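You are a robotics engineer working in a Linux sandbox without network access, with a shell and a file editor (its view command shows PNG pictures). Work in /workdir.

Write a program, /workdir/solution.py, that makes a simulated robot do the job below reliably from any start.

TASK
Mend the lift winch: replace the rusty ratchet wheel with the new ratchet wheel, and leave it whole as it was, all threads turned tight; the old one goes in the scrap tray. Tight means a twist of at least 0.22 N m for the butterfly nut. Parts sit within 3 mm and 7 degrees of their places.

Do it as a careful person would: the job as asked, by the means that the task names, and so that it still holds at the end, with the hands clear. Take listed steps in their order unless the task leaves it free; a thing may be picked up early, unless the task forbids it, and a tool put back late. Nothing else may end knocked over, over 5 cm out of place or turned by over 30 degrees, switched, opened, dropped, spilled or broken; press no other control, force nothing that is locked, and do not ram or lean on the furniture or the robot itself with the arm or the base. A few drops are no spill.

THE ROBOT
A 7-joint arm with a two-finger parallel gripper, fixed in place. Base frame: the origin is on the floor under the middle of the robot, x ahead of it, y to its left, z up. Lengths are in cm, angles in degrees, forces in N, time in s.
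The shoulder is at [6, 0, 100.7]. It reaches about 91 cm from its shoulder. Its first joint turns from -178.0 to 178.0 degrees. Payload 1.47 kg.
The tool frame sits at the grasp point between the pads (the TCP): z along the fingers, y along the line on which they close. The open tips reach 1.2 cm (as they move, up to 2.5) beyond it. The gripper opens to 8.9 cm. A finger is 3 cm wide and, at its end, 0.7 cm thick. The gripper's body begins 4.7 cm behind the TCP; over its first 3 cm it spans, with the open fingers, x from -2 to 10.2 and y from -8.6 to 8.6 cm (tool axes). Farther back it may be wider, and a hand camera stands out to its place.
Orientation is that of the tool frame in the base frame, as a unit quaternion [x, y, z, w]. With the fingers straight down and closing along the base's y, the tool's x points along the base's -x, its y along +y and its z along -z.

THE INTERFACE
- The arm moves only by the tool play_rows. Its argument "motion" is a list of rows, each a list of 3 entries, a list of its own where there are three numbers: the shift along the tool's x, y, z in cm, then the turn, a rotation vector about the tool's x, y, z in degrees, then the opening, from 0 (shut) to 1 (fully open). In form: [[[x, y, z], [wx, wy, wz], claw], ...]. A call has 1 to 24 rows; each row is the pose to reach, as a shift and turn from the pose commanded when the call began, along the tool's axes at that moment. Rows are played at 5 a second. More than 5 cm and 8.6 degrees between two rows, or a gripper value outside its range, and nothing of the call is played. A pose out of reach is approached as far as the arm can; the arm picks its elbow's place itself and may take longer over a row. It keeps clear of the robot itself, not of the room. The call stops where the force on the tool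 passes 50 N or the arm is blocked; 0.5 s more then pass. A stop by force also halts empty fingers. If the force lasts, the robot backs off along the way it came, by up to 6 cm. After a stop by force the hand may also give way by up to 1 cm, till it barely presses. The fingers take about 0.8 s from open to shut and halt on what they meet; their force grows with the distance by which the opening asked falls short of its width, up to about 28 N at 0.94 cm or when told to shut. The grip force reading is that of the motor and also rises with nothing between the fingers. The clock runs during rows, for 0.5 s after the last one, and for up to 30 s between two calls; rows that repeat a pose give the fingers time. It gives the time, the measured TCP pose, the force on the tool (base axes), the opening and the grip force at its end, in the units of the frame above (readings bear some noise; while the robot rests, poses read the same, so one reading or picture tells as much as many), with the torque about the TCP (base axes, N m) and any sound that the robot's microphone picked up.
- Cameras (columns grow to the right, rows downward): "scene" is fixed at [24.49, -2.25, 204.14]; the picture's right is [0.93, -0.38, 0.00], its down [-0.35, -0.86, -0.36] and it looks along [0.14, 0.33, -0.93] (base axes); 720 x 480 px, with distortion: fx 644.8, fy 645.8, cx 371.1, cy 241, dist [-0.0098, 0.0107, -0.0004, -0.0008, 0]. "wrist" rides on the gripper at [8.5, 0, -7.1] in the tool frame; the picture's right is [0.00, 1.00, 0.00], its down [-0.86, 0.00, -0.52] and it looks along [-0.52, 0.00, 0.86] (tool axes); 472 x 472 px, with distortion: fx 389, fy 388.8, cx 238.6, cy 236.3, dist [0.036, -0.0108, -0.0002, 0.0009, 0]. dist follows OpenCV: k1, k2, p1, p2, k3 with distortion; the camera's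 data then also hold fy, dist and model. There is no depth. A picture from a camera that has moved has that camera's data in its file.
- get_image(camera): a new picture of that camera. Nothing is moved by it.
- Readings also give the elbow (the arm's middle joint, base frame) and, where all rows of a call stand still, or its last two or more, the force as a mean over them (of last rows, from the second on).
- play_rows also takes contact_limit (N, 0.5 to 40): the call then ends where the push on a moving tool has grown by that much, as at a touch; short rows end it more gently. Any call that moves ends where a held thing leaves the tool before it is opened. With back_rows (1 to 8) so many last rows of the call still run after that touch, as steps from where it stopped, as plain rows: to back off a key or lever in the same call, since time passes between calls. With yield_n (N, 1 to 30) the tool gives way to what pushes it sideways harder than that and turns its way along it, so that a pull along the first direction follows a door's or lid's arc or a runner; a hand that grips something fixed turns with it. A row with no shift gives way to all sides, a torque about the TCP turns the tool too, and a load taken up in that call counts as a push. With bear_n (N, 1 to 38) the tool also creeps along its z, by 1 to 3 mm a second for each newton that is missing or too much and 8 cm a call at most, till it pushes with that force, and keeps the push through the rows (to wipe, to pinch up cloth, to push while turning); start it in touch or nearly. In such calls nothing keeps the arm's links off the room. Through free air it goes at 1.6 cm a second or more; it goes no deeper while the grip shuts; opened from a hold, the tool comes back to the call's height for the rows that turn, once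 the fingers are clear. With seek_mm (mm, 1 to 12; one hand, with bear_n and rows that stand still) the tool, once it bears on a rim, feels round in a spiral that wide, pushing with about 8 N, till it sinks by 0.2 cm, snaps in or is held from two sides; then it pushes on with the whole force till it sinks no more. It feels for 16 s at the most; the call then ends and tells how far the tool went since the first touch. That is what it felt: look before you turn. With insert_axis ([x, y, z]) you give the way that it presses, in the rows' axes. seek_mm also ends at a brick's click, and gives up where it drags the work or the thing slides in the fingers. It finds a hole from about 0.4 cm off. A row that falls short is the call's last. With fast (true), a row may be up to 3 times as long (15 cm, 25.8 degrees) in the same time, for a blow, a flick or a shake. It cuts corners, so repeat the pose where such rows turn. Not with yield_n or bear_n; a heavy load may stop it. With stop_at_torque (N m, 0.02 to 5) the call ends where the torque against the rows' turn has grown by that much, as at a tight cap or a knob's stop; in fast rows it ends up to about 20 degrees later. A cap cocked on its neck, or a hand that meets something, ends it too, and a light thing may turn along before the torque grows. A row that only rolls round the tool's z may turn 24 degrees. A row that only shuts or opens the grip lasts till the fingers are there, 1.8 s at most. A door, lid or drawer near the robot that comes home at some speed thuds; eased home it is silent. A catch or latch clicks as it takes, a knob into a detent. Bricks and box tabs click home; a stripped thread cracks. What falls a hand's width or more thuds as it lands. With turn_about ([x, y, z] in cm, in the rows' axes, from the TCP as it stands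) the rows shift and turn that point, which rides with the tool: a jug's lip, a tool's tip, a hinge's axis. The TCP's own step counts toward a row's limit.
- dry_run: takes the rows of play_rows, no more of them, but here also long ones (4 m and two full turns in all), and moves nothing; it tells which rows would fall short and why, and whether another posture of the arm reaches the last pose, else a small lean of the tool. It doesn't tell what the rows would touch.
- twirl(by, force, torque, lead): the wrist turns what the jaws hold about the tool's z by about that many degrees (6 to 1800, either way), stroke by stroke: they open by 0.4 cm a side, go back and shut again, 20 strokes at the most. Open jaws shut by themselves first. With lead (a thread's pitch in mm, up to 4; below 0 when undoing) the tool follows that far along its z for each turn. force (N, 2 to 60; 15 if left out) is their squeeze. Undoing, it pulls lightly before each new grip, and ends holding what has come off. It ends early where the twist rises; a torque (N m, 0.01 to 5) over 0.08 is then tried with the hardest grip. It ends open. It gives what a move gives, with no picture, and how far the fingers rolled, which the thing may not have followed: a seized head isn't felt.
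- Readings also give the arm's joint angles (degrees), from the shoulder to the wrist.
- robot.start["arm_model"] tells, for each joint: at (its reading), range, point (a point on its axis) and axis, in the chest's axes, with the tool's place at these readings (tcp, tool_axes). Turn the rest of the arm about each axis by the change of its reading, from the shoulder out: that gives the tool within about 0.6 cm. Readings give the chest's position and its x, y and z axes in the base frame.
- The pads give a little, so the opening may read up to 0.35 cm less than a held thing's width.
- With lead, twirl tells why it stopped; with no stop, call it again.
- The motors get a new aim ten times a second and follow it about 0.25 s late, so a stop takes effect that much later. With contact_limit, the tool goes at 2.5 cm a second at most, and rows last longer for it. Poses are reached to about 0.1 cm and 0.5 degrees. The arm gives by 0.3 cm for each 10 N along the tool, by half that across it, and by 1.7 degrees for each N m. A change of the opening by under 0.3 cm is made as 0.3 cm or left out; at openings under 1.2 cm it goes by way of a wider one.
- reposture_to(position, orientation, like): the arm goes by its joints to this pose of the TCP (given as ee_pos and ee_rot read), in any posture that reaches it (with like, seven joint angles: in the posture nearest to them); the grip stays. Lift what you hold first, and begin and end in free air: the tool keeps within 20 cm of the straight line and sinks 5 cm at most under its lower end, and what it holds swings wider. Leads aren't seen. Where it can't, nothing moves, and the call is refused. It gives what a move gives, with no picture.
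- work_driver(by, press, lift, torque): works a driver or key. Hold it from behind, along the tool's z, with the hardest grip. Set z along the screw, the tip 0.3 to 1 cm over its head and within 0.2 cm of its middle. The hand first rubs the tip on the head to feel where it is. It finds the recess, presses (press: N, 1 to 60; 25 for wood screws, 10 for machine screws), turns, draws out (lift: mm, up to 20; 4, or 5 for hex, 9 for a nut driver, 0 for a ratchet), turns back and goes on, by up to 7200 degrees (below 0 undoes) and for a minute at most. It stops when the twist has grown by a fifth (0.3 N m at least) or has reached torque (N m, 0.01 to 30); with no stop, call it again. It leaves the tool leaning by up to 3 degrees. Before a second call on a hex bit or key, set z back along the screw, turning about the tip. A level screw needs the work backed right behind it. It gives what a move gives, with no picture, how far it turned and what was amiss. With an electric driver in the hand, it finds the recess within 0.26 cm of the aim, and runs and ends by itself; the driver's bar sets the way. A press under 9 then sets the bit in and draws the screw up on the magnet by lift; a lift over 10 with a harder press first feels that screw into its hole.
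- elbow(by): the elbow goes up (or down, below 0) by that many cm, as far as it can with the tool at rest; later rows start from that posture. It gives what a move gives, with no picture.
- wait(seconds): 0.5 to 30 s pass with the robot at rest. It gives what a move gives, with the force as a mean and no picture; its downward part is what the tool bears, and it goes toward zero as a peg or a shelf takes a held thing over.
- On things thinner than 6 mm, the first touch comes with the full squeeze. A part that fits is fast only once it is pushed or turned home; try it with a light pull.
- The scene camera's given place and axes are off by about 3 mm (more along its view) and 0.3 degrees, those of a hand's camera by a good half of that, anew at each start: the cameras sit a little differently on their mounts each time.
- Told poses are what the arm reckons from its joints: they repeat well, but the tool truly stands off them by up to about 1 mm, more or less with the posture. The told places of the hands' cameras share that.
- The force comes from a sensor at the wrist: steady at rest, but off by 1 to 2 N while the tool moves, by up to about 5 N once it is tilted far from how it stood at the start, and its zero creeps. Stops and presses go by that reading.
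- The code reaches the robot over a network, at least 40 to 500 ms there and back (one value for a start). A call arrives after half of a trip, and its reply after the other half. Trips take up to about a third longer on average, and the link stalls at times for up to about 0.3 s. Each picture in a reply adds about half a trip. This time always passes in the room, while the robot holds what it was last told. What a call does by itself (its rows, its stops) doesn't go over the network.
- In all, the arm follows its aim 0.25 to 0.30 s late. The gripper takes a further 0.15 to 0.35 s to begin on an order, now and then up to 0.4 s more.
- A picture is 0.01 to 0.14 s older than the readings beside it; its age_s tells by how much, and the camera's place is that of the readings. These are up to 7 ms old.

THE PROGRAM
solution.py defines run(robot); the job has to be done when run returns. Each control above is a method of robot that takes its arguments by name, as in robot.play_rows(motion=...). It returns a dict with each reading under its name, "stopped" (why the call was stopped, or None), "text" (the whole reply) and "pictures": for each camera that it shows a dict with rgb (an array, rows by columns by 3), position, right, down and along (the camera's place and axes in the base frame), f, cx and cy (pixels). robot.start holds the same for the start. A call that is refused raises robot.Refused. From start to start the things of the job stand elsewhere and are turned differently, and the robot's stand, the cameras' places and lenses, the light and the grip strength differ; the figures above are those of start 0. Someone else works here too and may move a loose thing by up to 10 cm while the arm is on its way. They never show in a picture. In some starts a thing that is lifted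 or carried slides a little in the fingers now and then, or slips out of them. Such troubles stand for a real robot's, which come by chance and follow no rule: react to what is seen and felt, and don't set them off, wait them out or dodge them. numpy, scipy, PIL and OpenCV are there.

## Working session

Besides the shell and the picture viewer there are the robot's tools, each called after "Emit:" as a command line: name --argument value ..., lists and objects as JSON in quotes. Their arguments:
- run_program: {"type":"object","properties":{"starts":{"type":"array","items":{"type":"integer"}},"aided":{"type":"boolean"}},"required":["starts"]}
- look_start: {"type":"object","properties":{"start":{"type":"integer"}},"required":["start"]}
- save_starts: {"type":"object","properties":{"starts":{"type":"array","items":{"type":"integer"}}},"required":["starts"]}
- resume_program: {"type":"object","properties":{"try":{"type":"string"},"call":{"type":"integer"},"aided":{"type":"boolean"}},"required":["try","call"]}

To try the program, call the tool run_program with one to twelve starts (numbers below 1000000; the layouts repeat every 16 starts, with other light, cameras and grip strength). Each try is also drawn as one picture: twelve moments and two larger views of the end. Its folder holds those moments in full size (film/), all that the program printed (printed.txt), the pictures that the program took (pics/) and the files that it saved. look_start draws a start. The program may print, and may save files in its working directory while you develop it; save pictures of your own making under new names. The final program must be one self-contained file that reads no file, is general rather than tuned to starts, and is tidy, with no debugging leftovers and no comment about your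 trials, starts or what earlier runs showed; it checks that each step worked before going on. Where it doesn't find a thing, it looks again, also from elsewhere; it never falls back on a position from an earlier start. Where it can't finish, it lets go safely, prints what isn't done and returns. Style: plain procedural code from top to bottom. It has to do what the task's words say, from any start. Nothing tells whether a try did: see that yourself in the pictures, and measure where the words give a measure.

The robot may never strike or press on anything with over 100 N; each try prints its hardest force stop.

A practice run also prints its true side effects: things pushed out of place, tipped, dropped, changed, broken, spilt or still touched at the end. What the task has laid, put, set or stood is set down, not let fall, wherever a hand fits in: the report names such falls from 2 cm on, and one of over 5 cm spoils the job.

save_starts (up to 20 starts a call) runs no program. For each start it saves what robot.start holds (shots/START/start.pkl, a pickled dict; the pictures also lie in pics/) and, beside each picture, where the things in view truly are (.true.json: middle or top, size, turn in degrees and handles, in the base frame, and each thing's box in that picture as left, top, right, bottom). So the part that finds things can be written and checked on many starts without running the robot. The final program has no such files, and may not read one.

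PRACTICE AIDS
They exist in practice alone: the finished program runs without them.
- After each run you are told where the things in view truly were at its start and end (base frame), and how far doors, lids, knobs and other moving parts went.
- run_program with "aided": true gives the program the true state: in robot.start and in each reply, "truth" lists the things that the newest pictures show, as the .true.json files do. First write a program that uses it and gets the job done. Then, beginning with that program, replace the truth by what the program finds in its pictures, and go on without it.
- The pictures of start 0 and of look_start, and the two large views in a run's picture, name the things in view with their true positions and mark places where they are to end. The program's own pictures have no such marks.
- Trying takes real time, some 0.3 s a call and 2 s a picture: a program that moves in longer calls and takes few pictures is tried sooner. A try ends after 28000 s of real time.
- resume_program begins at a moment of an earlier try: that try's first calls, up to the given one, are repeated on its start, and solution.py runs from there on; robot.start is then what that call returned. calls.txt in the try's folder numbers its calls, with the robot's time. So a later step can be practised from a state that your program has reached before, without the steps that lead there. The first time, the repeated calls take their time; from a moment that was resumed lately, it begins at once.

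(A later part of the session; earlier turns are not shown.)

```bash
cd /workdir/dev && sed -n 1,470p job.py
```

```text
# ---------------------------------------------------------------- getting to know the bench

CELL = 0.5
GRID = (200, 120)
CELLS = lattice(CELL * np.arange(GRID[0]) - 55, CELL * np.arange(GRID[1]) - 25, [0])
FLAT = [1, 1, 0, 0, 0, 8]
FREE = [1, 1, 1, 8, 8, 8]


def cells_of(job, points):
    """The rows and columns of the table's map under some points."""
    index = np.round((at(inv(job.winch), points) - CELLS[0])[..., :2] / CELL).astype(int)
    return tuple(np.moveaxis(np.clip(index, 0, np.array(GRID) - 1), -1, 0))


def grown(mask, by):
    size = 2 * round(by / CELL) + 1
    return cv2.dilate(mask.astype(np.uint8), cv2.getStructuringElement(cv2.MORPH_ELLIPSE, (size, size))) > 0


def filled(mask):
    """The convex hull of a mask."""
    out = np.zeros(GRID, np.uint8)
    return cv2.fillConvexPoly(out, cv2.convexHull(cv2.findNonZero(mask.astype(np.uint8))), 1) > 0 if mask.any() else mask


def cells_under(job, points):
    mask = np.zeros(GRID, bool)
    mask[cells_of(job, points)] = True
    return filled(mask)


def cells_showing(job, view, colour):
    cells = at(job.winch, CELLS)
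    near = np.linalg.norm(cells - view['camera'][:3, 3], axis=1) < view['focal'][0] / 3.5
    return (near & (shows(view, colour, cells) > 0)).reshape(GRID)


def look(job):
    """A picture from the hand's camera. What it shows of the bare table goes into the map."""
    picture = job.robot.get_image(camera='wrist')['pictures']['wrist']
    job.view = make_view(picture, job.fix, moved(fingers(job.reading['opening']), tool_now(job))['solids'])
    #DBG log_look(job, picture)
    if job.tint is not None:
        paint(job.view, job.tint)
        job.table |= cells_showing(job, job.view, 'table') & ~job.behind
    return job.view


def find_winch(job, whole):
    """Finds the winch roughly, in the scene camera or from around the robot, and then from right above."""
    heights = np.arange(job.aim[2, 3] - 56, job.aim[2, 3] - 14, 2)
    home = raised(job.aim, 3)
    for swing in (0, 40, -40, 80, -80, 0):
        goal = pose(SHOULDER) @ pose(yaw=np.clip(bearing(home) + swing, -100, 100) - bearing(home)) @ pose(-SHOULDER) @ home
        glide(job, way(job, job.aim, goal), WIDEST)
        frame, merit = spot_winch(make_view(job.robot.get_image(camera='scene')['pictures']['scene']), whole, heights)
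        if merit < 0.45:
            frame, merit = spot_winch(look(job), whole, heights)
        #DBG print('rough winch', show(frame), merit)
        if merit > 0.45:
            over = frame @ hand([0, 0, 32], 90)
            glide(job, way(job, job.aim, in_reach(raised(over, max(job.aim[2, 3] - over[2, 3], 0)))))
            raise_elbow(job)
            frame, merit = spot_winch(look(job), whole, frame[2, 3] + np.arange(-8, 9, 2))
            #DBG print('near winch', show(frame), merit)
            if merit > 0.5:
                job.winch = frame
                return
    raise Trouble("the winch can't be seen")


def measure_winch(job, whole, views, height_slack):
    """Fits the winch and the camera's place on the hand to views from all round the spindle."""
    for reaches in ((10, 7, 5, 3), (4, 2.5, 1.5, 1.5)):
        job.winch, edges = fit(views, whole.shape, job.winch, [1, 1, height_slack, 0, 0, 3], reaches,
                               camera_slack=[0.3, 0.3, 0.3, 0.5, 0.5, 0.5])
    job.fix = inv(views[0]['told']) @ views[0]['camera']
    #DBG print('winch', show(job.winch), edges, 'fix', show(job.fix))
    if edges < 0.4:
        raise Trouble("the winch can't be measured")
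    for part in job.things:
        if part.mounted:
            part.frame = job.winch @ part.seat


def shift_winch(job, shift):
    """Corrects the place of the winch and of all that is on it."""
    job.winch = pose(shift) @ job.winch
    for part in job.things:
        if part.mounted:
            part.frame = pose(shift) @ part.frame


def map_bench(job, views):
    """Maps the bare table, and the card that leans back behind the winch."""
    beside = at(job.winch, [[x, y, 0] for x in range(-14, 15) for y in range(-9, 10) if abs(x) > 10 or abs(y) > 7])
    samples = []
    for view in views:
        pixels = project(view, beside[~hidden(beside, view['camera'][:3, 3], view['screen'])])
        samples.append(sample(tints(view), pixels[None])[0][in_frame(view, pixels)])
    job.tint = np.median(np.vstack(samples), axis=0)
    paper = np.zeros(GRID, bool)
    for view in views:
        paint(view, job.tint)
        job.table |= cells_showing(job, view, 'table')
        paper |= cells_showing(job, view, 'paper')
    paper &= ~job.table & (CELLS[:, 1] > 8).reshape(GRID)
    count, labels, sizes, _ = cv2.connectedComponentsWithStats(paper.astype(np.uint8))
    card = filled(np.isin(labels, [k for k in range(1, count) if sizes[k, cv2.CC_STAT_AREA] * CELL ** 2 > 40]))
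    depth = CELL * np.cumsum(card, axis=1)
    job.behind = grown(depth > 0, 0.5)
    job.table &= ~job.behind
    points = (CELLS + np.outer(np.minimum(2 * depth, 27), Z)).reshape(*GRID, 3)
    job.card = at(job.winch, points[::3][card[::3] & (depth[::3] < 16)])
    #DBG log_map(job, 'map', card)


def survey(job):
    """Finds and measures the winch, maps the bench, and finds the new wheel and the tray."""
    whole = make_winch([job.guard, job.crank, job.guard_nut, job.crank_nut])
    find_winch(job, whole)
    views = []
    for heading, height in ((225, 30), (180, 19), (90, 19), (0, 19), (-45, 30)):
        glide(job, way(job, job.aim, in_reach(job.winch @ hand([0, 0, height], heading))))
        views.append(look(job))
    measure_winch(job, whole, views, 1)
    map_bench(job, views)
    read_wings(job, job.crank_nut, views)
    feel_height(job, job.crank_nut)
    measure_winch(job, whole, views, 0)
    for nut in (job.crank_nut, job.guard_nut):
        read_wings(job, nut, views)
    for loose in (job.new_wheel, job.tray):
        frame, merit = max((find_upright(job, view, loose) for view in views), key=merit_of)
        #DBG print(loose.name, show(frame), merit)
        loose.frame, loose.last_seen = frame if merit > 0.6 else None, job.winch[:3, 3]
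        if loose.frame is None:
            hunt(job, loose)


def feel_height(job, nut):
    """Touches a seated nut's hub, which tells the winch's height."""
    touches = [nut.frame @ hand([0, 0, NUT_TOUCH], heading) for heading in (0, 180)]
    touch = touches[handiest(job, touches, 1.3, nut)]
    travel(job, raised(touch, 2.2), 1.3)
    if not creep(job, raised(touch, -1.2), 3.5, 0.15) or abs(job.aim[2, 3] - touch[2, 3]) > 1.1:
        raise Trouble("the winch isn't as high as it looks")
    #DBG print('felt', tool_now(job)[2, 3] - touch[2, 3])
    shift_winch(job, (tool_now(job) - touch)[2, 3] * Z)
    glide(job, [raised(job.aim, 1.5)])


def read_wings(job, nut, views, rise=0.0):
    """Measures how a nut stands on its thread, and tells whether it's there."""
    seat = raised(job.winch @ nut.seat, rise)
    frame, edges = max((fit(views, nut.shape, seat @ pose(yaw=yaw), [0.05, 0.05, 0.3, 0, 0, 10], (4, 2.5, 1.5))
                        for yaw in range(0, 180, 12)), key=merit_of)
    #DBG print('read wings', nut.name, show(inv(seat) @ frame), round(edges, 2))
    nut.frame = pose(seat[:3, 3], yaw_of(frame))
    return edges > 0.35


# ---------------------------------------------------------------- choosing a grip
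# A grip is the tool's pose in the part's frame, the part's width between the pads and the way by which
# the hand backs out. It is plain if the part can be put on the winch in it.

TILTS = np.array([hand([0, 0, 0], 0, pitch) @ pose(roll=roll) for pitch in range(-65, 26, 5) for roll in range(-45, 46, 15)])


def best_tilt(part, held, width):
    """How best to set a held part down: the hand's tilt, how far the part stays over the table when the
    fingers touch it first, and a cost that counts this and the lean that is left."""
    level_out = part.upright @ inv(held)
    tilts = np.vstack([[pose(yaw=-yaw_of(level_out)) @ level_out], TILTS])
    ups = tilts[:, 2, :3].T
    heights, lowest = hand_corners(width) @ ups, (at(held, part.body) @ ups).min(axis=0)
    gaps = np.maximum(lowest - heights[:16].min(axis=0), 0)
    leans = np.degrees(np.arccos(np.clip(level_out[2, :3] @ ups, -1, 1)))
    teetering = 12 * ((leans > 66) & (leans < 87)) + 25 * np.abs(ups[1]) * (leans > 66)
    costs = leans + teetering + 8 * gaps
    costs += 200 * ((gaps > 1.4) | (heights[16:].min(axis=0) < lowest - gaps - 0.05))
    return tilts[costs.argmin()], gaps[costs.argmin()], costs.min()


def pinches(job, part):
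    """The ways in which the pads could close on a part as it lies: cost, tool pose and width."""
    for middle, axis, width in part.pinches:
        corners, tip = hand_corners(width), tip_depth(width)
        for across in np.outer((1, -1), part.frame[:3, :3] @ axis):
            slope = np.degrees(np.arcsin(np.clip(across[2], -1, 1)))
            heading = np.degrees(np.arctan2(across[1], across[0])) + 90
            for swing, pitch, roll in lattice((0, -18, 18, -36, 36), (-45, -35, -25, -12, 0, 12, 25, 33), sorted({np.clip(-round(slope, -1), -40, 40), 0})):
                jaws = pose(at(part.frame, middle), heading + swing, roll=roll) @ hand([0, 0, 0], 0, pitch)
                if abs(roll + slope) > 25 or overreach(jaws @ pose(-2 * Z)) > 0:
                    continue
                for aside, _, depth in lattice((-1.1, -0.7, 0, 0.7, 1.1), [0], (0.3, 0.45, 0.7, 1.2)):
                    tool = jaws @ pose([aside, 0, depth - tip])
                    held, room = inv(tool) @ part.frame, at(tool, corners)[:, 2].min() - job.winch[2, 3]
                    x, y, z = at(held, part.body).T
                    bulge = np.abs(y[(np.abs(x) < 1.7) & (np.abs(y) < width / 2 + 3) & (z < tip + 0.1)]).max(initial=0) - width / 2
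                    if room > -0.1 and abs(bulge) < 0.45 and z.min() > -4:
                        cost = (max(best_tilt(part, held, width)[2], 10) + 10 * abs(bulge) + 1.5 * abs(swing) + 0.1 * (180 - lean_of(tool))
                                - 20 * min(1.5 - abs(aside), depth, 0.8) - 20 * min(room, 0.2)
                                + 0.3 * max(abs(wrap(yaw_of(tool) - bearing(tool))) - 140, 0))
                        yield cost, tool, width


def best_pinch(job, part):
    """The grip by which a part that lies askew, hemmed in or far off is best taken to stand it up, if any."""
    points, solids, body = obstacles(job, part), solids_of(known(job, part)), at(part.frame, part.body)
    for cost, tool, width in sorted(pinches(job, part), key=lambda pinch: pinch[0]):
        corners, boxes = at(tool, np.vstack([hand_corners(width), hand_corners(width + ROOM)])), hand_boxes(width + ROOM, width)
        jaws = hand_boxes(width + ROOM, width + ROOM)
        if clearance(points, tool, boxes) < 0.05 or hidden(corners, corners + 0.01 * Z, solids).any():
            continue
        for back in (unit(Z - tool[2, 1] * tool[:3, 1]), -tool[:3, 2]):
            path = [(pose(min(far, 6) * back + max(far - 6, 0) * Z) @ tool, 0.08 * min(far, 6)) for far in range(1, 14)]
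            if all(clearance(points, step, boxes) > room and clearance(body, step, jaws) > 0.2 for step, room in path):
                #DBG print('pinch', part.name, show(tool), width, 'in hand', at(inv(tool) @ part.frame, part.middle).round(2), np.round(best_tilt(part, inv(tool) @ part.frame, width)[1:], 1), round(cost), back)
                return SimpleNamespace(tool=inv(part.frame) @ tool, width=width, back=back, plain=False)
    #DBG print('pinch', part.name, 'none')
    return None


def choose_grip(job, part):
    """Settles on a plain grip if the part stands upright within reach and with room round it,
    else on a pinch, or on none."""
    tools = [part.frame @ grip for grip in part.grips]
    best = handiest(job, tools, part.width + ROOM, part)
    part.grip = SimpleNamespace(tool=part.grips[best], width=part.width, back=Z, plain=True)
    upright = min(lean_of(part.frame), lean_of(part.frame @ inv(part.upright))) < 12
    roomy = clearance(obstacles(job, part), tools[best], hand_boxes(part.width + ROOM, part.width)) > 0.1
    if part.pinches and not part.mounted and not (upright and roomy and overreach(raised(tools[best], 2)) < 0.5):
        part.grip = best_pinch(job, part)


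# ---------------------------------------------------------------- finding loose things

def known(job, but):
    """The shapes, poses and colours of all the things that have been found, but for one."""
    out = [(job.base, job.winch, 'blue')] + [(t.shape, t.frame, t.spots[0][0]) for t in others(job, but)]
    return out + ([(job.load.shape, tool_now(job) @ job.load.held, job.load.spots[0][0])] if job.load else [])


def solids_of(things):
    return [planes for shape, frame, _ in things for planes in moved(shape, frame)['solids']]


def unclaimed(job, loose, places):
    """Which of the places aren't taken by another thing of the same kind."""
    twins = [at(t.frame, t.middle) for t in others(job, loose) if t.size == loose.size]
    return np.all([np.linalg.norm(places - twin, axis=-1) > 1.8 for twin in twins + [SHOULDER]], axis=0)


def vetted(job, loose, found):
    return found if found[0] is not None and unclaimed(job, loose, at(found[0], loose.middle)) else (None, 0.0)


def find_upright(job, view, loose):
    """Searches one view for a thing that stands on the table."""
    off_winch = np.any(np.abs(CELLS) > [8.5, 6, 0], axis=1)
    places = at(job.winch, CELLS[(grown(job.table, 1 + 0.7 * loose.size) & ~job.behind).ravel() & off_winch])
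    return vetted(job, loose, search_upright([view], loose, places[unclaimed(job, loose, places)], FLAT, known(job, loose)))


def find_askew(job, views, loose, guesses):
    """Searches several views for a thing that lies any way up, on the table, on the winch or near the guesses."""
    near_winch = np.all(np.abs(CELLS) < [11, 9, 1], axis=1)
    on_bench = grown(filled(job.table) & ~job.behind, 1 + 0.7 * loose.size).ravel() | near_winch
    places = at(job.winch, np.vstack([CELLS[on_bench if z < loose.size else near_winch] + z * Z for z in np.arange(0.7, 14, 0.5)]))
    colour, things = loose.spots[0][0], known(job, loose)
    places = places[(np.sum([shows(view, colour, places) for view in views], axis=0) > 1) & unclaimed(job, loose, places)]
    solids, alike = solids_of(things), solids_of([other for other in things if other[2] == colour])
    refuted, plain = np.zeros((2, len(places)), bool)
    for view in views:
        eye = view['camera'][:3, 3]
        seen = in_frame(view, project(view, places)) & ~hidden(places, eye, solids + view['screen'])
        refuted |= seen & (cv2.dilate(view['colours'][colour], np.ones((7, 7)))[indices(view, project(view, places))] == 0)
        plain |= seen & (shows(view, colour, places) > 0) & ~hidden(2 * places - eye, eye, alike, -0.3)
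    refuted |= hidden(places, places + 0.01, solids, -0.3)
    rolls = [spin(90 * X), spin(-90 * X), spin(180 * X), loose.upright[:3, :3]]
    turns = np.vstack([rolls * 100, Rotation.random(400, random_state=0).as_matrix()])
    starts = [scattered(loose, places[some & ~refuted], turns, 16000) for some in (plain, ~plain)] + [np.array(guesses * 10)]
    return max((vetted(job, loose, search(views, loose, frames, FREE, things)) for frames in starts), key=merit_of)


def close_look(job, loose, views=()):
    """Goes over a loose thing and measures it there: as standing on the table or, with earlier views,
    as lying any way. Tells whether it's there."""
    for _ in range(4):
        choose_grip(job, loose)
        if loose.grip is None:
            return bool(views)
        before = loose.frame
        hover = pose(6 * loose.grip.back) @ before @ loose.grip.tool
        travel(job, in_reach(hover), job.opening if job.load else loose.grip.width + ROOM)
        view, things = look(job), known(job, loose)
        if views:
            views = [*views, view]
            found = search(views, loose, np.array([before] * 30), FREE, things)
        else:
            found = search([view], loose, np.array([before] * 30), FLAT, things)
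            if merit_of(found) < 0.75:
                found = max(found, find_upright(job, view, loose), key=merit_of)
        frame, merit = found
        #DBG print('close', loose.name, len(views), show(frame), round(merit, 2), truth_of(job, loose))
        if merit < (0.52 if views else 0.62):
            return False
        twins = [frame @ pose(yaw=turn) for turn in range(0, 360, loose.period)]
        loose.frame = min(twins, key=lambda twin: apart(twin, before)[1])
        shift, angle = apart(loose.frame, before)
        if shift < 1.5 and angle < 10:
            return True
    return False


def standing(job, thing, frame):
    """The pose in which a thing stands upright on the table, placed and turned like a frame."""
    return pose([*at(frame, thing.middle)[:2], job.winch[2, 3]]) @ resting(thing, pose(yaw=yaw_of(frame)) @ thing.upright)


def lookout(job, x, y, heading):
    """A pose from which the camera sees a place on the table, kept clear of the card."""
    stands = [in_reach(job.winch @ pose([x, y - step, 0], heading) @ hand([3, 0, 22])) for step in range(0, 40, 2)]
    return next(stand for stand in stands if clearance(obstacles(job), stand, hand_boxes(WIDEST)) > 2.5)


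def confirm(job, loose, frame, views=()):
    """Takes a close look at a thing that seems to have a pose, and forgets the pose if it isn't there."""
    loose.frame = frame
    if views:
        shift, angle = apart(frame, standing(job, loose, frame))
        if shift < 0.25 and angle < 4 and confirm(job, loose, standing(job, loose, frame)):
            return True
        loose.frame = frame
    if close_look(job, loose, views):
        loose.fallen = bool(views)
        return True
    lose(loose)
    return False


def hunt(job, loose):
    """Finds a thing: where it was, or else from round that place and then from all over the bench.
    It is taken to stand upright; if it has fallen or isn't found so, it is measured from several sides."""
    if not loose.fallen and loose.frame is not None and confirm(job, loose, loose.frame):
        return
    lose(loose)
    here = at(inv(job.winch), loose.last_seen)[:2]
    elsewhere = [(-9, 0), (8, 0), (-27, 0), (24, 0), (-15, 18), (-33, 18), (-45, 3), (33, 6)]
    for x, y in [here] + sorted(elsewhere, key=lambda place: np.linalg.norm(place - here)):
        views, guesses = [], []
        for heading in sorted((0, 90, 180), reverse=abs(wrap(yaw_of(inv(job.winch) @ job.aim))) > 90):
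            travel(job, lookout(job, x, y, heading), job.opening if job.load else WIDEST)
            views.append(look(job))
            frame, merit = find_upright(job, views[-1], loose)
            #DBG print('hunt', loose.name, show(frame), round(merit, 2), truth_of(job, loose))
            if merit > 0.62 and not loose.fallen and confirm(job, loose, frame):
                return
            guesses += [frame] * (merit > 0.3)
        frame, merit = find_askew(job, views, loose, guesses)
        #DBG print('askew', loose.name, show(frame), round(merit, 2), truth_of(job, loose))
        if merit > 0.52 and confirm(job, loose, frame, views):
            return
    raise Trouble(f"the {loose.name} can't be found")


def note_seat(job, part):
    """Counts a part that has turned up on its seat as mounted."""
    off = inv(job.winch @ part.seat) @ part.frame
    turn = yaw_of(off) - (0 if part.threaded else wrap(yaw_of(off), part.period))
    seated = job.winch @ part.seat @ pose(np.clip(off[2, 3], 0, THREAD * part.threaded) * Z, turn)
    shift, angle = apart(seated, part.frame)
    if shift < 0.35 and angle < 8:
        part.frame, part.mounted = seated, True


# ---------------------------------------------------------------- taking and laying down

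def centred(part, held):
    """A part's pose in the hand, with what the pads fix put right: its middle and, if it's flat, its turn."""
    off = held @ part.grip.tool
    turn, pitch, _ = Rotation.from_matrix(off[:3, :3]).as_euler('ZYX', degrees=True)
    return pose(off[:3, 3] * [1, 0, 1]) @ pose(pitch=pitch) @ pose(yaw=turn if part.round else 0) @ inv(part.grip.tool)


def close_on(job, part):
    """Lowers the open hand round a part, shuts it and checks that it has the part's width."""
    goal, opening = part.frame @ part.grip.tool, part.grip.width + ROOM
    if part.mounted:
        travel(job, raised(goal, 3.5), opening)
    glide(job, way(job, job.aim, pose((2.2 if part.grip.plain else 5.5) * part.grip.back) @ goal, 2.5))
    blocked = creep(job, goal, 4, 0.4) and job.aim[2, 3] > goal[2, 3] + 0.25
    held = inv(tool_now(job)) @ part.frame
    job.free_force = np.array(job.reading['wrist_force'])
    slack = 0.25 if part.grip.plain else 0.55 * part.grip.width
    if blocked or abs(set_opening(job, 0) - part.grip.width) > slack:
        #DBG print('no grip', part.name, blocked, brief(job))
        set_opening(job, opening)
        creep(job, pose(5.5 * part.grip.back) @ goal, 12, 0.5)
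        lose(part, fallen=True)
        raise Lost(f'the fingers missed the {part.name}')
    job.load, part.held, part.grip.width = part, centred(part, held), job.reading['opening']


def side_push(job):
    """What pushes the hand sideways."""
    return (rest(job)[0] - job.free_force) * [1, 1, 0]


def lift(job, part, far):
    """Draws the gripped part clear, without forcing it."""
    goal = pose(far * part.grip.back) @ job.aim
    for _ in range(8):
        goal = pose(0.015 * side_push(job)) @ goal
        #DBG print('draw', part.name, brief(job))
        if not creep(job, goal, 9, 0.45):
            part.mounted = False
            return
    raise Lost(f"the {let_go(job).name} is stuck")


def measure_load(job, view):
    """Measures how the part sits in the fingers: it may have slid or tipped. Tells whether it shows clearly.
    A nut held by both wings is all but hidden, and is left to the touch."""
    part, tool = job.load, tool_now(job)
    if part.threaded and part.grip.plain:
        return True
    local = seen_from(view, tool)
    held, edges = fit([local], part.shape, part.held, [0.3, 0.3, 0, 0, 0, 2], (4, 2.5, 1.5))
    for pitch, aside in ((0, 0), (-8, 0), (8, 0), (0, -0.6), (0, 0.6), (-18, 0), (18, 0), (-32, 0), (32, 0)):
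        for slide in (0, 0.3, 0.6, 0.9):
            guess = pose(aside * X - slide * tool[2, :3]) @ pose(2 * Z, pitch=pitch) @ pose(-2 * Z) @ part.held
            other, other_edges = fit([local], part.shape, guess, [0.3, 0.3, 0.3, 0, 5, 2])
            if other_edges > edges + 0.08:
                held, edges = other, other_edges
        if edges > 0.5:
            break
    #DBG print('held', part.name, 'was', show(part.held), 'now', show(held), round(edges, 2), truth_of(job, part))
    if edges > 0.35:
        part.held = centred(part, held)
    return edges > 0.35


def bench_room(job, part):
    """For each cell of the map: how far the table is bare round it, and how far it is from the card and the edge."""
    bare = job.table | cells_under(job, at(part.frame, part.body)) * (part is not job.load) & ~job.behind
    for other in others(job, part):
        bare &= ~cells_under(job, at(other.frame, other.body))
    bare[[0, -1]] = bare[:, [0, -1]] = False
    return [CELL * cv2.distanceTransform(mask.astype(np.uint8), cv2.DIST_L2, 5) for mask in (bare, filled(bare) & ~job.behind)]


def push_free(job, part):
    """Pushes a part that can't be gripped where it lies toward open table, with the shut fingers."""
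    room, inland = bench_room(job, part)
    points, body, boxes = obstacles(job, part), at(part.frame, part.body), hand_boxes(0.2)
    both, middle, pushes = np.vstack([points, body]), np.append(body.mean(axis=0)[:2], body[:, 2].min()), []
    for angle, turn, pitch in lattice(range(0, 360, 30), range(-120, 121, 30), (0, -30)):
        ahead, tool = spin(angle * Z) @ X, hand(middle, bearing(part.frame) + turn, pitch)
        tool = raised(tool, middle[2] + 0.4 - at(tool, hand_corners(0.2))[:, 2].min())
        cells = cells_of(job, body + 5 * ahead)
        cost = (0.3 * np.linalg.norm(middle + 5 * ahead - at(job.winch, [-14, 5, 0])) - 0.03 * pitch
                - 2 * min(room[cells].mean(), 4) - min(inland[cells].mean(), 8))
        line = [pose(far * ahead) @ tool for far in np.arange(-10, 4, 0.5)]
        gaps = np.array([clearance(body, step, boxes) for step in line])
        for k in np.flatnonzero((gaps[:-2] > 0.4) & (gaps[2:] == 0)):
```

```bash
cd /workdir/dev && sed -n 471,910p job.py
```

```text
            start, end = line[k], pose(6 * ahead) @ line[k]
            safe = inland[cells].min() > 2 or ahead @ job.winch[:3, 1] > -0.3
            if safe and max(overreach(raised(start, 6)), overreach(end)) < 0:
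                pushes.append((cost + 0.3 * apart(start, tool)[0], start, end))
    for _, start, end in sorted(pushes, key=lambda push: push[0]):
        if (all(clearance(both, raised(start, up), boxes) > 0.3 for up in range(0, 14, 2))
                and all(clearance(points, tool, boxes) > 0.3 for tool in way(job, start, end, 1))):
            #DBG print('push', part.name, show(inv(job.winch) @ start), show(inv(job.winch) @ end))
            travel(job, raised(start, 6), 0)
            if not creep(job, start, 4, 0.5):
                creep(job, end, 8, 0.5)
                creep(job, pose(0.2 * (start - end)[:3, 3]) @ raised(job.aim, 3), 8, 0.5)
            lose(part, fallen=True)
            raise Lost(f'the {part.name} had to be pushed free first')
    raise Hemmed(f"the {part.name} lies where the fingers can't get at it")


def free_spot(job, part):
    """A near place where a part can lie with room round it: in easy reach, well off the card and the table's edge."""
    room, inland = bench_room(job, part)
    places = at(job.winch, CELLS[(room > 1.5).ravel()][::2])
    radius = np.linalg.norm((places - SHOULDER)[:, :2], axis=1)
    toil = (np.linalg.norm(places - job.aim[:3, 3], axis=1) + 0.8 * np.maximum(np.abs(radius - 52) - 10, 0)
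            + 2 * np.maximum(8 - np.linalg.norm(places - at(job.winch, [-6, 8, 0]), axis=1), 0))
    tilt, gap, _ = best_tilt(part, part.held, part.grip.width)
    headings = yaw_of(job.aim) + np.array([0, 90, -90, 180]) if lean_of(tilt) > 150 else bearing(job.aim) + np.array([90, -90, 120, -120])
    spots = []
    for rank, heading in enumerate(headings):
        lying = raised(resting(part, pose(yaw=heading) @ tilt @ part.held), gap)
        cells = cells_of(job, at(lying, part.body[::6]) + places[:, None])
        margin, safety = room[cells].min(axis=1), inland[cells].min(axis=1)
        costs = toil + 4 * rank - 5 * np.minimum(margin, 3.3) - 1.5 * np.minimum(margin, 5) - 3.5 * np.minimum(safety, 9)
        spots += [(costs[k], pose(places[k]) @ lying) for k in np.flatnonzero(margin > 0.7)]
    spots.sort(key=lambda spot: spot[0])
    points, boxes = obstacles(job), hand_boxes(part.grip.width + ROOM)
    for least in (1.8, 0.6):
        for _, spot in spots:
            tool, again = spot @ inv(part.held), hand(at(spot, part.grips[0][:3, 3]))
            if (max(overreach(raised(tool, 6)), overreach(raised(again, 6)) + 1) < 0
                    and abs(wrap(yaw_of(tool) - bearing(tool))) < 150 and clearance(points, tool, boxes) > least):
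                return spot
    raise Trouble(f'there is no room to lay the {part.name} down')


def still_free(job, view, part, spot):
    """Tells whether the table is bare round a spot, as far as the view shows it, and corrects the map."""
    index = np.flatnonzero(grown(cells_under(job, at(spot, part.body)), 1.5) & job.table)
    cells = at(job.winch, CELLS[index])
    low, high = load_box(part)
    cover = moved(solid(oblong(low[0], high[0], low[1], high[1]), low[2], high[2]), tool_now(job))['solids']
    cover += solids_of(known(job, part))
    pixels = project(view, cells)
    seen = in_frame(view, pixels) & (pixels[:, 1] < view['centre'][1] + 25) & ~hidden(cells, view['camera'][:3, 3], cover)
    taken = seen & (shows(view, 'table', cells) + shows(view, 'shade', cells) == 0)
    #DBG print('still free', seen.sum(), taken.sum())
    if taken.sum() * CELL ** 2 < 3:
        return True
    job.table.flat[index[taken]] = False
    return False


def lay_down(job, spot, slack=1.2):
    """Lowers the part in the hand onto a spot and lets go; tells whether it came to rest there."""
    part = job.load
    goal = spot @ inv(part.held)
    glide(job, way(job, job.aim, raised(goal, slack + 1.8), 3))
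    touched = creep(job, raised(goal, 0.4 - slack), 3.5, 0.3)
    #DBG print('lay', part.name, touched, job.aim[2, 3] - goal[2, 3], truth_of(job, part))
    if not touched or job.aim[2, 3] > goal[2, 3] + slack:
        glide(job, way(job, job.aim, raised(goal, 6), 3))
        return False
    job.load, part.frame, part.fallen, part.dropped = None, spot, False, False
    set_opening(job, part.grip.width + ROOM)
    return True


def park(job, part):
    """Stands the part in the hand on a free spot of the table."""
    for _ in range(5):
        spot = free_spot(job, part)
        travel(job, raised(spot @ inv(part.held), 6))
        view = look(job)
        clearly = measure_load(job, view)
        if still_free(job, view, part, spot):
            if lay_down(job, spot, 1.2 if clearly else 3):
                part.frame, part.fallen = standing(job, part, spot), not clearly or lean_of(spot @ inv(part.upright)) > 35
                return
            job.table &= ~cells_under(job, at(spot, part.body))
    raise Trouble(f"the {part.name} can't be laid down")


def in_tray(job, part):
    if job.tray.frame is None:
        return False
    return np.all(np.abs(at(inv(job.tray.frame) @ part.frame, part.body).mean(axis=0)) < [5.5, 4, 3])


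def scrap(job, part):
    """Lays the part in the hand into the tray, and checks that it lies there."""
    tray, tilt = job.tray, pose(yaw=-yaw_of(job.aim)) @ job.aim
    for _ in range(3):
        hunt(job, tray)
        spot = pose(at(tray.frame, 0.4 * Z)) @ resting(part, pose(yaw=yaw_of(job.aim)) @ tilt @ part.held)
        if lay_down(job, in_reach(spot @ inv(part.held)) @ part.held):
            hunt(job, tray)
            #DBG print('scrapped', in_tray(job, part), shows(job.view, 'rust', at(part.frame, part.spots[0][1])).mean())
            if not in_tray(job, part) or shows(job.view, 'rust', at(part.frame, part.spots[0][1])).mean() < 0.3:
                lose(part, fallen=True)
                raise Lost(f"the {part.name} isn't in the tray")
            return
    raise Trouble(f"the {part.name} can't be laid in the tray")


# ---------------------------------------------------------------- putting parts on

def thread_takes(job, nut):
    """Turns the nut in the hand a little way in and pulls lightly; tells whether its thread holds it."""
    start = job.aim
    play(job, roll_rows(raised(start, -0.08), -140, 12, 0), stop_at_torque=0.15)
    turned = job.aim
    held = creep(job, raised(turned, 0.9), 5, 0.15)
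    #DBG print('takes', held, round(job.aim[2, 3] - turned[2, 3], 2), brief(job), truth_of(job, nut))
    if not held:
        play(job, roll_rows(job.aim, abs(wrap(yaw_of(start) - yaw_of(turned))), 12, 0))
    return held


def feel_in(job, part, seat):
    """Lowers the part in the hand onto its seat, a nut onto its thread, and tells whether it has gone on.
    Where it catches, it follows the side push or tries a little to one side."""
    tries = [radius * spin(angle * Z) @ X for radius, step in ((0.1, 90), (0.19, 45)) for angle in range(0, 360, step)]
    centre = shift = np.zeros(3)
    glide(job, way(job, job.aim, raised(seat @ inv(part.held), part.entry + 1.0), 2))
    job.free_force = np.array(job.reading['wrist_force'])
    for attempt in range(24):
        goal = pose(shift) @ seat @ inv(part.held)
        creep(job, raised(goal, min(job.aim[2, 3] - goal[2, 3] + 0.3, part.entry + 0.9)), 15, 0.3)
        creep(job, raised(goal, -0.4), 4 if part.threaded else 7, 0.3)
        gap, push = tool_now(job)[2, 3] - goal[2, 3], side_push(job)
        #DBG print('feel', part.name, attempt, shift.round(2), round(gap, 2), 'err', (tool_now(job) - goal)[:2, 3].round(2), brief(job), truth_of(job, part))
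        if part.threaded:
            if (gap < 0.15 or attempt % 5 == 4) and thread_takes(job, part):
                return True
        else:
            if gap > 0.15 and attempt % 4 == 0:
                measure_load(job, look(job))
                gap = (tool_now(job) @ part.held)[2, 3] - seat[2, 3]
            if gap < 0.15:
                return True
        if np.linalg.norm(push) > 1.3:
            shift = shift + push * np.clip(0.022, 0.05 / np.linalg.norm(push), 0.1 / np.linalg.norm(push))
            centre = shift if gap < part.entry - 0.3 else centre
        elif tries:
            shift = centre + job.winch[:3, :3] @ tries.pop(0)
        else:
            break
    return not part.threaded and gap < part.entry - 1.0


def put_on(job, part):
    """Brings the part in the hand over its seat, lowers it there and lets go. A nut is started on its thread."""
    seats = [job.winch @ part.seat @ pose(yaw=turn) for turn in range(0, 360, part.period)]
    seat = seats[handiest(job, [seat @ inv(part.held) for seat in seats], part.width + ROOM)]
    if part.threaded:
        seat = pose(at(seat, THREAD * Z), bearing(seat) + 70 + yaw_of(part.held))
    over = raised(seat, part.clear + 1.2)
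    travel(job, back_door(job, over @ inv(part.held)))
    doubtful = not measure_load(job, look(job)) and not part.regripped
    if doubtful or lean_of(seat @ inv(part.held) @ inv(job.aim)) > 15:
        part.regripped = True
        park(job, part)
        raise Lost(f"the {part.name} doesn't sit well in the fingers")
    glide(job, way(job, job.aim, over @ inv(part.held), 1.8))
    if not feel_in(job, part, seat):
        creep(job, raised(job.aim, 2), 15)
        park(job, part)
        raise Lost(f"the {part.name} doesn't go on")
    part.frame = pose(seat[:3, 3], yaw_of(job.aim @ part.held))
    job.load, part.mounted, part.fallen = None, True, False
    set_opening(job, 1.3 if part.threaded else part.width + ROOM)


def check_seated(job, part):
    """Looks whether a part sits on its seat."""
    part.frame = pose((job.winch @ part.seat)[:3, 3], yaw_of(part.frame))
    glide(job, way(job, job.aim, raised(job.aim, 7), 3.5))
    view, cover = look(job), moved(job.base, job.winch)['solids']
    frame, edges = max((fit([view], part.shape, raised(part.frame, rise), [0.1, 0.1, 0.5, 2, 2, 3], cover=cover)
                        for rise in (0, 0.5, 1.0, 1.8)), key=merit_of)
    #DBG print('seated', part.name, show(inv(part.frame) @ frame), round(edges, 2), truth_of(job, part))
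    shift, angle = apart(frame, part.frame)
    if edges < 0.4 or shift > 0.45 or angle > 5:
        lose(part, fallen=True)
        raise Lost(f"the {part.name} isn't on its seat")


# ---------------------------------------------------------------- the butterfly nuts

NUT_TOUCH = 3.62
THREAD = 0.76
PITCH = 0.125
TIGHT = 0.33


def roll_rows(tool, angle, step, opening):
    """Rows that turn the hand about the upright by an angle, anticlockwise from above."""
    count = max(int(np.ceil(abs(angle) / step)), 1)
    return [(tool @ pose(yaw=-a), opening) for a in np.linspace(0, angle, count + 1)[1:]]


def turn_left(job, sense):
    """How far the wrist has still to go in a stroke."""
    return 90 - sense * wrap(yaw_of(job.aim) - bearing(job.aim))


def rise_of(job, nut):
    return nut.frame[2, 3] - (job.winch @ nut.seat)[2, 3]


def grip_wings(job, nut, sense):
    """Lets go, winds the wrist back and grips the wings anew, just over the hub."""
    for _ in range(3):
        heading = bearing(nut.frame) + sense * (wrap(sense * (yaw_of(nut.frame) - bearing(nut.frame)) + 50, 180) - 50)
        goal = hand(nut.frame[:3, 3] + (NUT_TOUCH + 0.13) * Z, heading)
        rows = []
        if apart(job.aim, goal)[0] > 0.5 or lean_of(job.aim) < 179:
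            set_opening(job, 1.3)
            travel(job, raised(goal, 1.6), 1.3)
        else:
            up = hand(goal[:3, 3] + 1.4 * Z, yaw_of(job.aim))
            rows = [(job.aim, 1.3), (up, 1.3)]
            rows += roll_rows(up, heading - bearing(up) - wrap(yaw_of(up) - bearing(up)), 23.9, 1.3)
        if job.reading['elbow'][2] < job.elbow_top - 2.5:
            play(job, rows)
            raise_elbow(job)
            job.elbow_top, rows = job.reading['elbow'][2], []
        stopped = play(job, rows + [(raised(goal, 1.4), 1.3), (raised(goal, 0.5), 1.3), (goal, 1.3), (goal, 0)])
        push = job.reading['wrist_force'][2] - job.free_force[2]
        #DBG print('wings', nut.name, round(rise_of(job, nut), 2), nut.frame[:2, 3].round(2), brief(job))
        if not stopped and abs(job.reading['opening'] - nut.width) < 0.2 and push < 14:
            if push > 3:
                nut.frame = raised(nut.frame, 0.03 * push)
                play(job, [(raised(goal, 0.03 * push), 0)])
            return
        set_opening(job, 2.2)
        glide(job, way(job, job.aim, raised(goal, 6), 3))
        if not read_wings(job, nut, [look(job)], rise_of(job, nut)):
            break
    lose(nut, fallen=True)
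    raise Lost(f"the {nut.name} isn't on its thread")


def turn_nut(job, nut, angle, step, **options):
    """Turns the gripped nut, anticlockwise from above, and follows its thread. Tells whether it was stopped.
    In a long stroke the nut draws the hand round its true axis, which corrects the winch's place."""
    before, start = yaw_of(job.aim), tool_now(job)
    stopped = play(job, roll_rows(job.aim, angle, step, 0), **options)
    turned = angle + wrap(yaw_of(job.aim) - before - angle)
    rise = np.clip(rise_of(job, nut) + PITCH * turned / 360, 0, THREAD + 0.1)
    if abs(turned) > 150 and rise < THREAD - 0.05:
        shift_winch(job, 0.6 * ((start + tool_now(job)) / 2 - nut.frame)[:3, 3] * [1, 1, 0])
    nut.frame = pose(at(job.winch @ nut.seat, rise * Z), yaw_of(job.aim))
    return stopped


def start_strokes(job, nut):
    """Brings the open fingers over a nut; gives the torque that the wrist reads with nothing to turn."""
    if apart(job.aim, nut.frame)[0] > 5:
        travel(job, hand(nut.frame[:3, 3] + (NUT_TOUCH + 1.8) * Z, yaw_of(job.aim)), 1.3)
    job.free_force, torque = rest(job)
    job.elbow_top = job.reading['elbow'][2]
    return torque[2]


def unscrew(job, nut):
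    """Turns a nut up its thread until it lifts off, and keeps hold of it. One that has only just
    caught on the thread is first run in a little, or it would jam."""
    start_strokes(job, nut)
    if rise_of(job, nut) > THREAD - 0.25:
        grip_wings(job, nut, -1)
        turn_nut(job, nut, -100, 9, stop_at_torque=0.12)
    for stroke in range(24):
        grip_wings(job, nut, 1)
        if stroke == 0:
            turn_nut(job, nut, 36, 6)
        turn_nut(job, nut, turn_left(job, 1), 23.9, stop_at_torque=0.3)
        gripped = job.aim
        if rise_of(job, nut) > THREAD - 0.05 and not creep(job, raised(gripped, 0.9), 4, 0.15):
            job.load, nut.mounted, nut.held = nut, False, centred(nut, inv(gripped) @ nut.frame)
            return
    raise Trouble(f"the {nut.name} doesn't come off")


def snug_up(job, nut, zero):
    """Turns on in small steps until the nut stands hard against its seat; tells whether it does."""
    for _ in range(36):
        #DBG print('snug', round(job.reading['torque'][2] - zero, 2), round(yaw_of(tool_now(job)), 1), end='; ')
        if job.reading['torque'][2] - zero > TIGHT and rest(job)[1][2] - zero > TIGHT:
            #DBG print(brief(job), truth_of(job, nut))
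            return True
        turn_nut(job, nut, -1.5, 1.5)
    return False


def tighten(job, nut):
    """Turns a nut down its thread until it's tight."""
    zero = start_strokes(job, nut)
    for _ in range(22):
        grip_wings(job, nut, -1)
        near = rise_of(job, nut) < 0.16
        stopped = turn_nut(job, nut, -turn_left(job, -1), 9 if near else 23.9, stop_at_torque=0.12 if near else 0.25)
        seating = (stopped and near) or abs(job.reading['torque'][2] - zero) > 0.09
        if seating and snug_up(job, nut, zero):
            set_opening(job, 1.3)
            return
    raise Trouble(f"the {nut.name} doesn't get tight")


# ---------------------------------------------------------------- the job

def locate(job, part):
    """Finds a part anew, unless it's on its seat, and settles how to grip it."""
    ease_arm(job)
    if not part.mounted:
        hunt(job, part)
        note_seat(job, part)
    if part.mounted:
        choose_grip(job, part)


def take(job, part):
    """Takes a part from the bench, or from the winch and off it."""
    if part.grip is None:
        push_free(job, part)
    aloft = part.grip.plain and part.frame[2, 3] > job.winch[2, 3] + 3
    if part.mounted and part.threaded:
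        unscrew(job, part)
    else:
        close_on(job, part)
        lift(job, part, job.winch[2, 3] + 10.5 - part.frame[2, 3] if aloft else 2 if part.grip.plain else 5.5)
    if aloft:
        glide(job, way(job, job.aim, back_door(job, job.aim), 1.8))


def put_aside(job, part):
    """Whether a part lies where it can stay."""
    if part is job.rusty_wheel:
        return in_tray(job, part) and not (part.dropped and part.grip)
    off_winch = np.any(np.abs(at(inv(job.winch) @ part.frame, part.body)[:, :2]) > [12, 8], axis=1).all()
    return part.grip and part.grip.plain and off_winch and not in_tray(job, part)


def remove(job, part):
    """Takes a part off the winch: the rusty wheel goes into the tray, the others onto the table."""
    locate(job, part)
    if not put_aside(job, part):
        take(job, part)
        (scrap if part is job.rusty_wheel else park)(job, part)


def install(job, part):
    """Puts a part onto the winch; a nut is turned tight. A part that has to be pinched is first stood up."""
    locate(job, part)
    if not part.mounted:
        take(job, part)
        if not part.grip.plain:
            park(job, part)
            raise Lost(f'the {part.name} had to be stood up first')
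        put_on(job, part)
    if part.threaded:
        tighten(job, part)
    check_seated(job, part)


def see_through(job, step, part):
    """Does a step, and begins it anew where the part gets away. Where the part lies hemmed in, the winch's
    topmost part comes off to make room, and goes back on if the winch is being built up."""
    for _ in range(20):
        try:
            return step(job, part)
        except Lost as why:
            print(f'Beginning the step anew: {why}.')
        except Hemmed as why:
            top = next((other for other in job.things if other.mounted), None)
            if top is None:
                raise
            print(f'Taking the {top.name} off, since {why}.')
            for other in (top, part):
                see_through(job, remove, other)
            if step is install:
                see_through(job, install, top)
    raise Trouble(f'the {part.name} keeps getting away')


def withdraw(job):
    """Lays down what the hand still holds and takes the hand clear."""
    try:
        if job.load and not job.load.mounted:
            park(job, job.load)
    except (Trouble, Lost, job.robot.Refused):
        if job.load:
            job.load = None
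            creep(job, raised(job.aim, -20), 4, 0.5)
    job.load = None
    set_opening(job, min(job.reading['opening'] + ROOM, WIDEST))
    if job.winch is not None:
        clear = in_reach(raised(job.aim, max(job.winch[2, 3] + 28 - job.aim[2, 3], 0)))
        play(job, [(tool, job.opening) for tool in way(job, job.aim, clear)])


def new_job(robot):
    job = SimpleNamespace(robot=robot, reading=robot.start, opening=robot.start['opening'], load=None, fix=np.eye(4),
                          winch=None, base=base_shape(), tint=None, table=np.zeros(GRID, bool), card=np.zeros((0, 3)),
                          crank_nut=make_nut("crank's nut", [0, 0, 8.8]), guard_nut=make_nut("guard's nut", [4.6, 0, 5.9]),
                          crank=make_crank(), guard=make_guard(), tray=make_tray(),
                          rusty_wheel=make_wheel('rusty wheel', 'rust'), new_wheel=make_wheel('new wheel', 'grey'))
    job.aim = tool_now(job)
    job.things = [job.crank_nut, job.crank, job.guard_nut, job.guard, job.rusty_wheel, job.new_wheel, job.tray]
    for part in job.things[:5]:
        part.mounted = True
    return job


def run(robot):
    job = new_job(robot)
    steps = [(remove, part) for part in (job.crank_nut, job.crank, job.guard_nut, job.guard, job.rusty_wheel)]
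    steps += [(install, part) for part in (job.new_wheel, job.guard, job.guard_nut, job.crank, job.crank_nut)]
    try:
        survey(job)
        while steps:
            #DBG print('=====', steps[0][0].__name__, steps[0][1].name, job.reading['time'])
            see_through(job, *steps[0])
            steps.pop(0)
        print('The new wheel is in, the rusty one is in the tray, and both nuts are tight.')
    except (Trouble, robot.Refused) as why:
        #DBG traceback.print_exc(file=LOG)
        print(f'Stopped: {why}. Not done: ' + ', '.join(f'{step.__name__} the {part.name}' for step, part in steps) + '.')
    withdraw(job)
```

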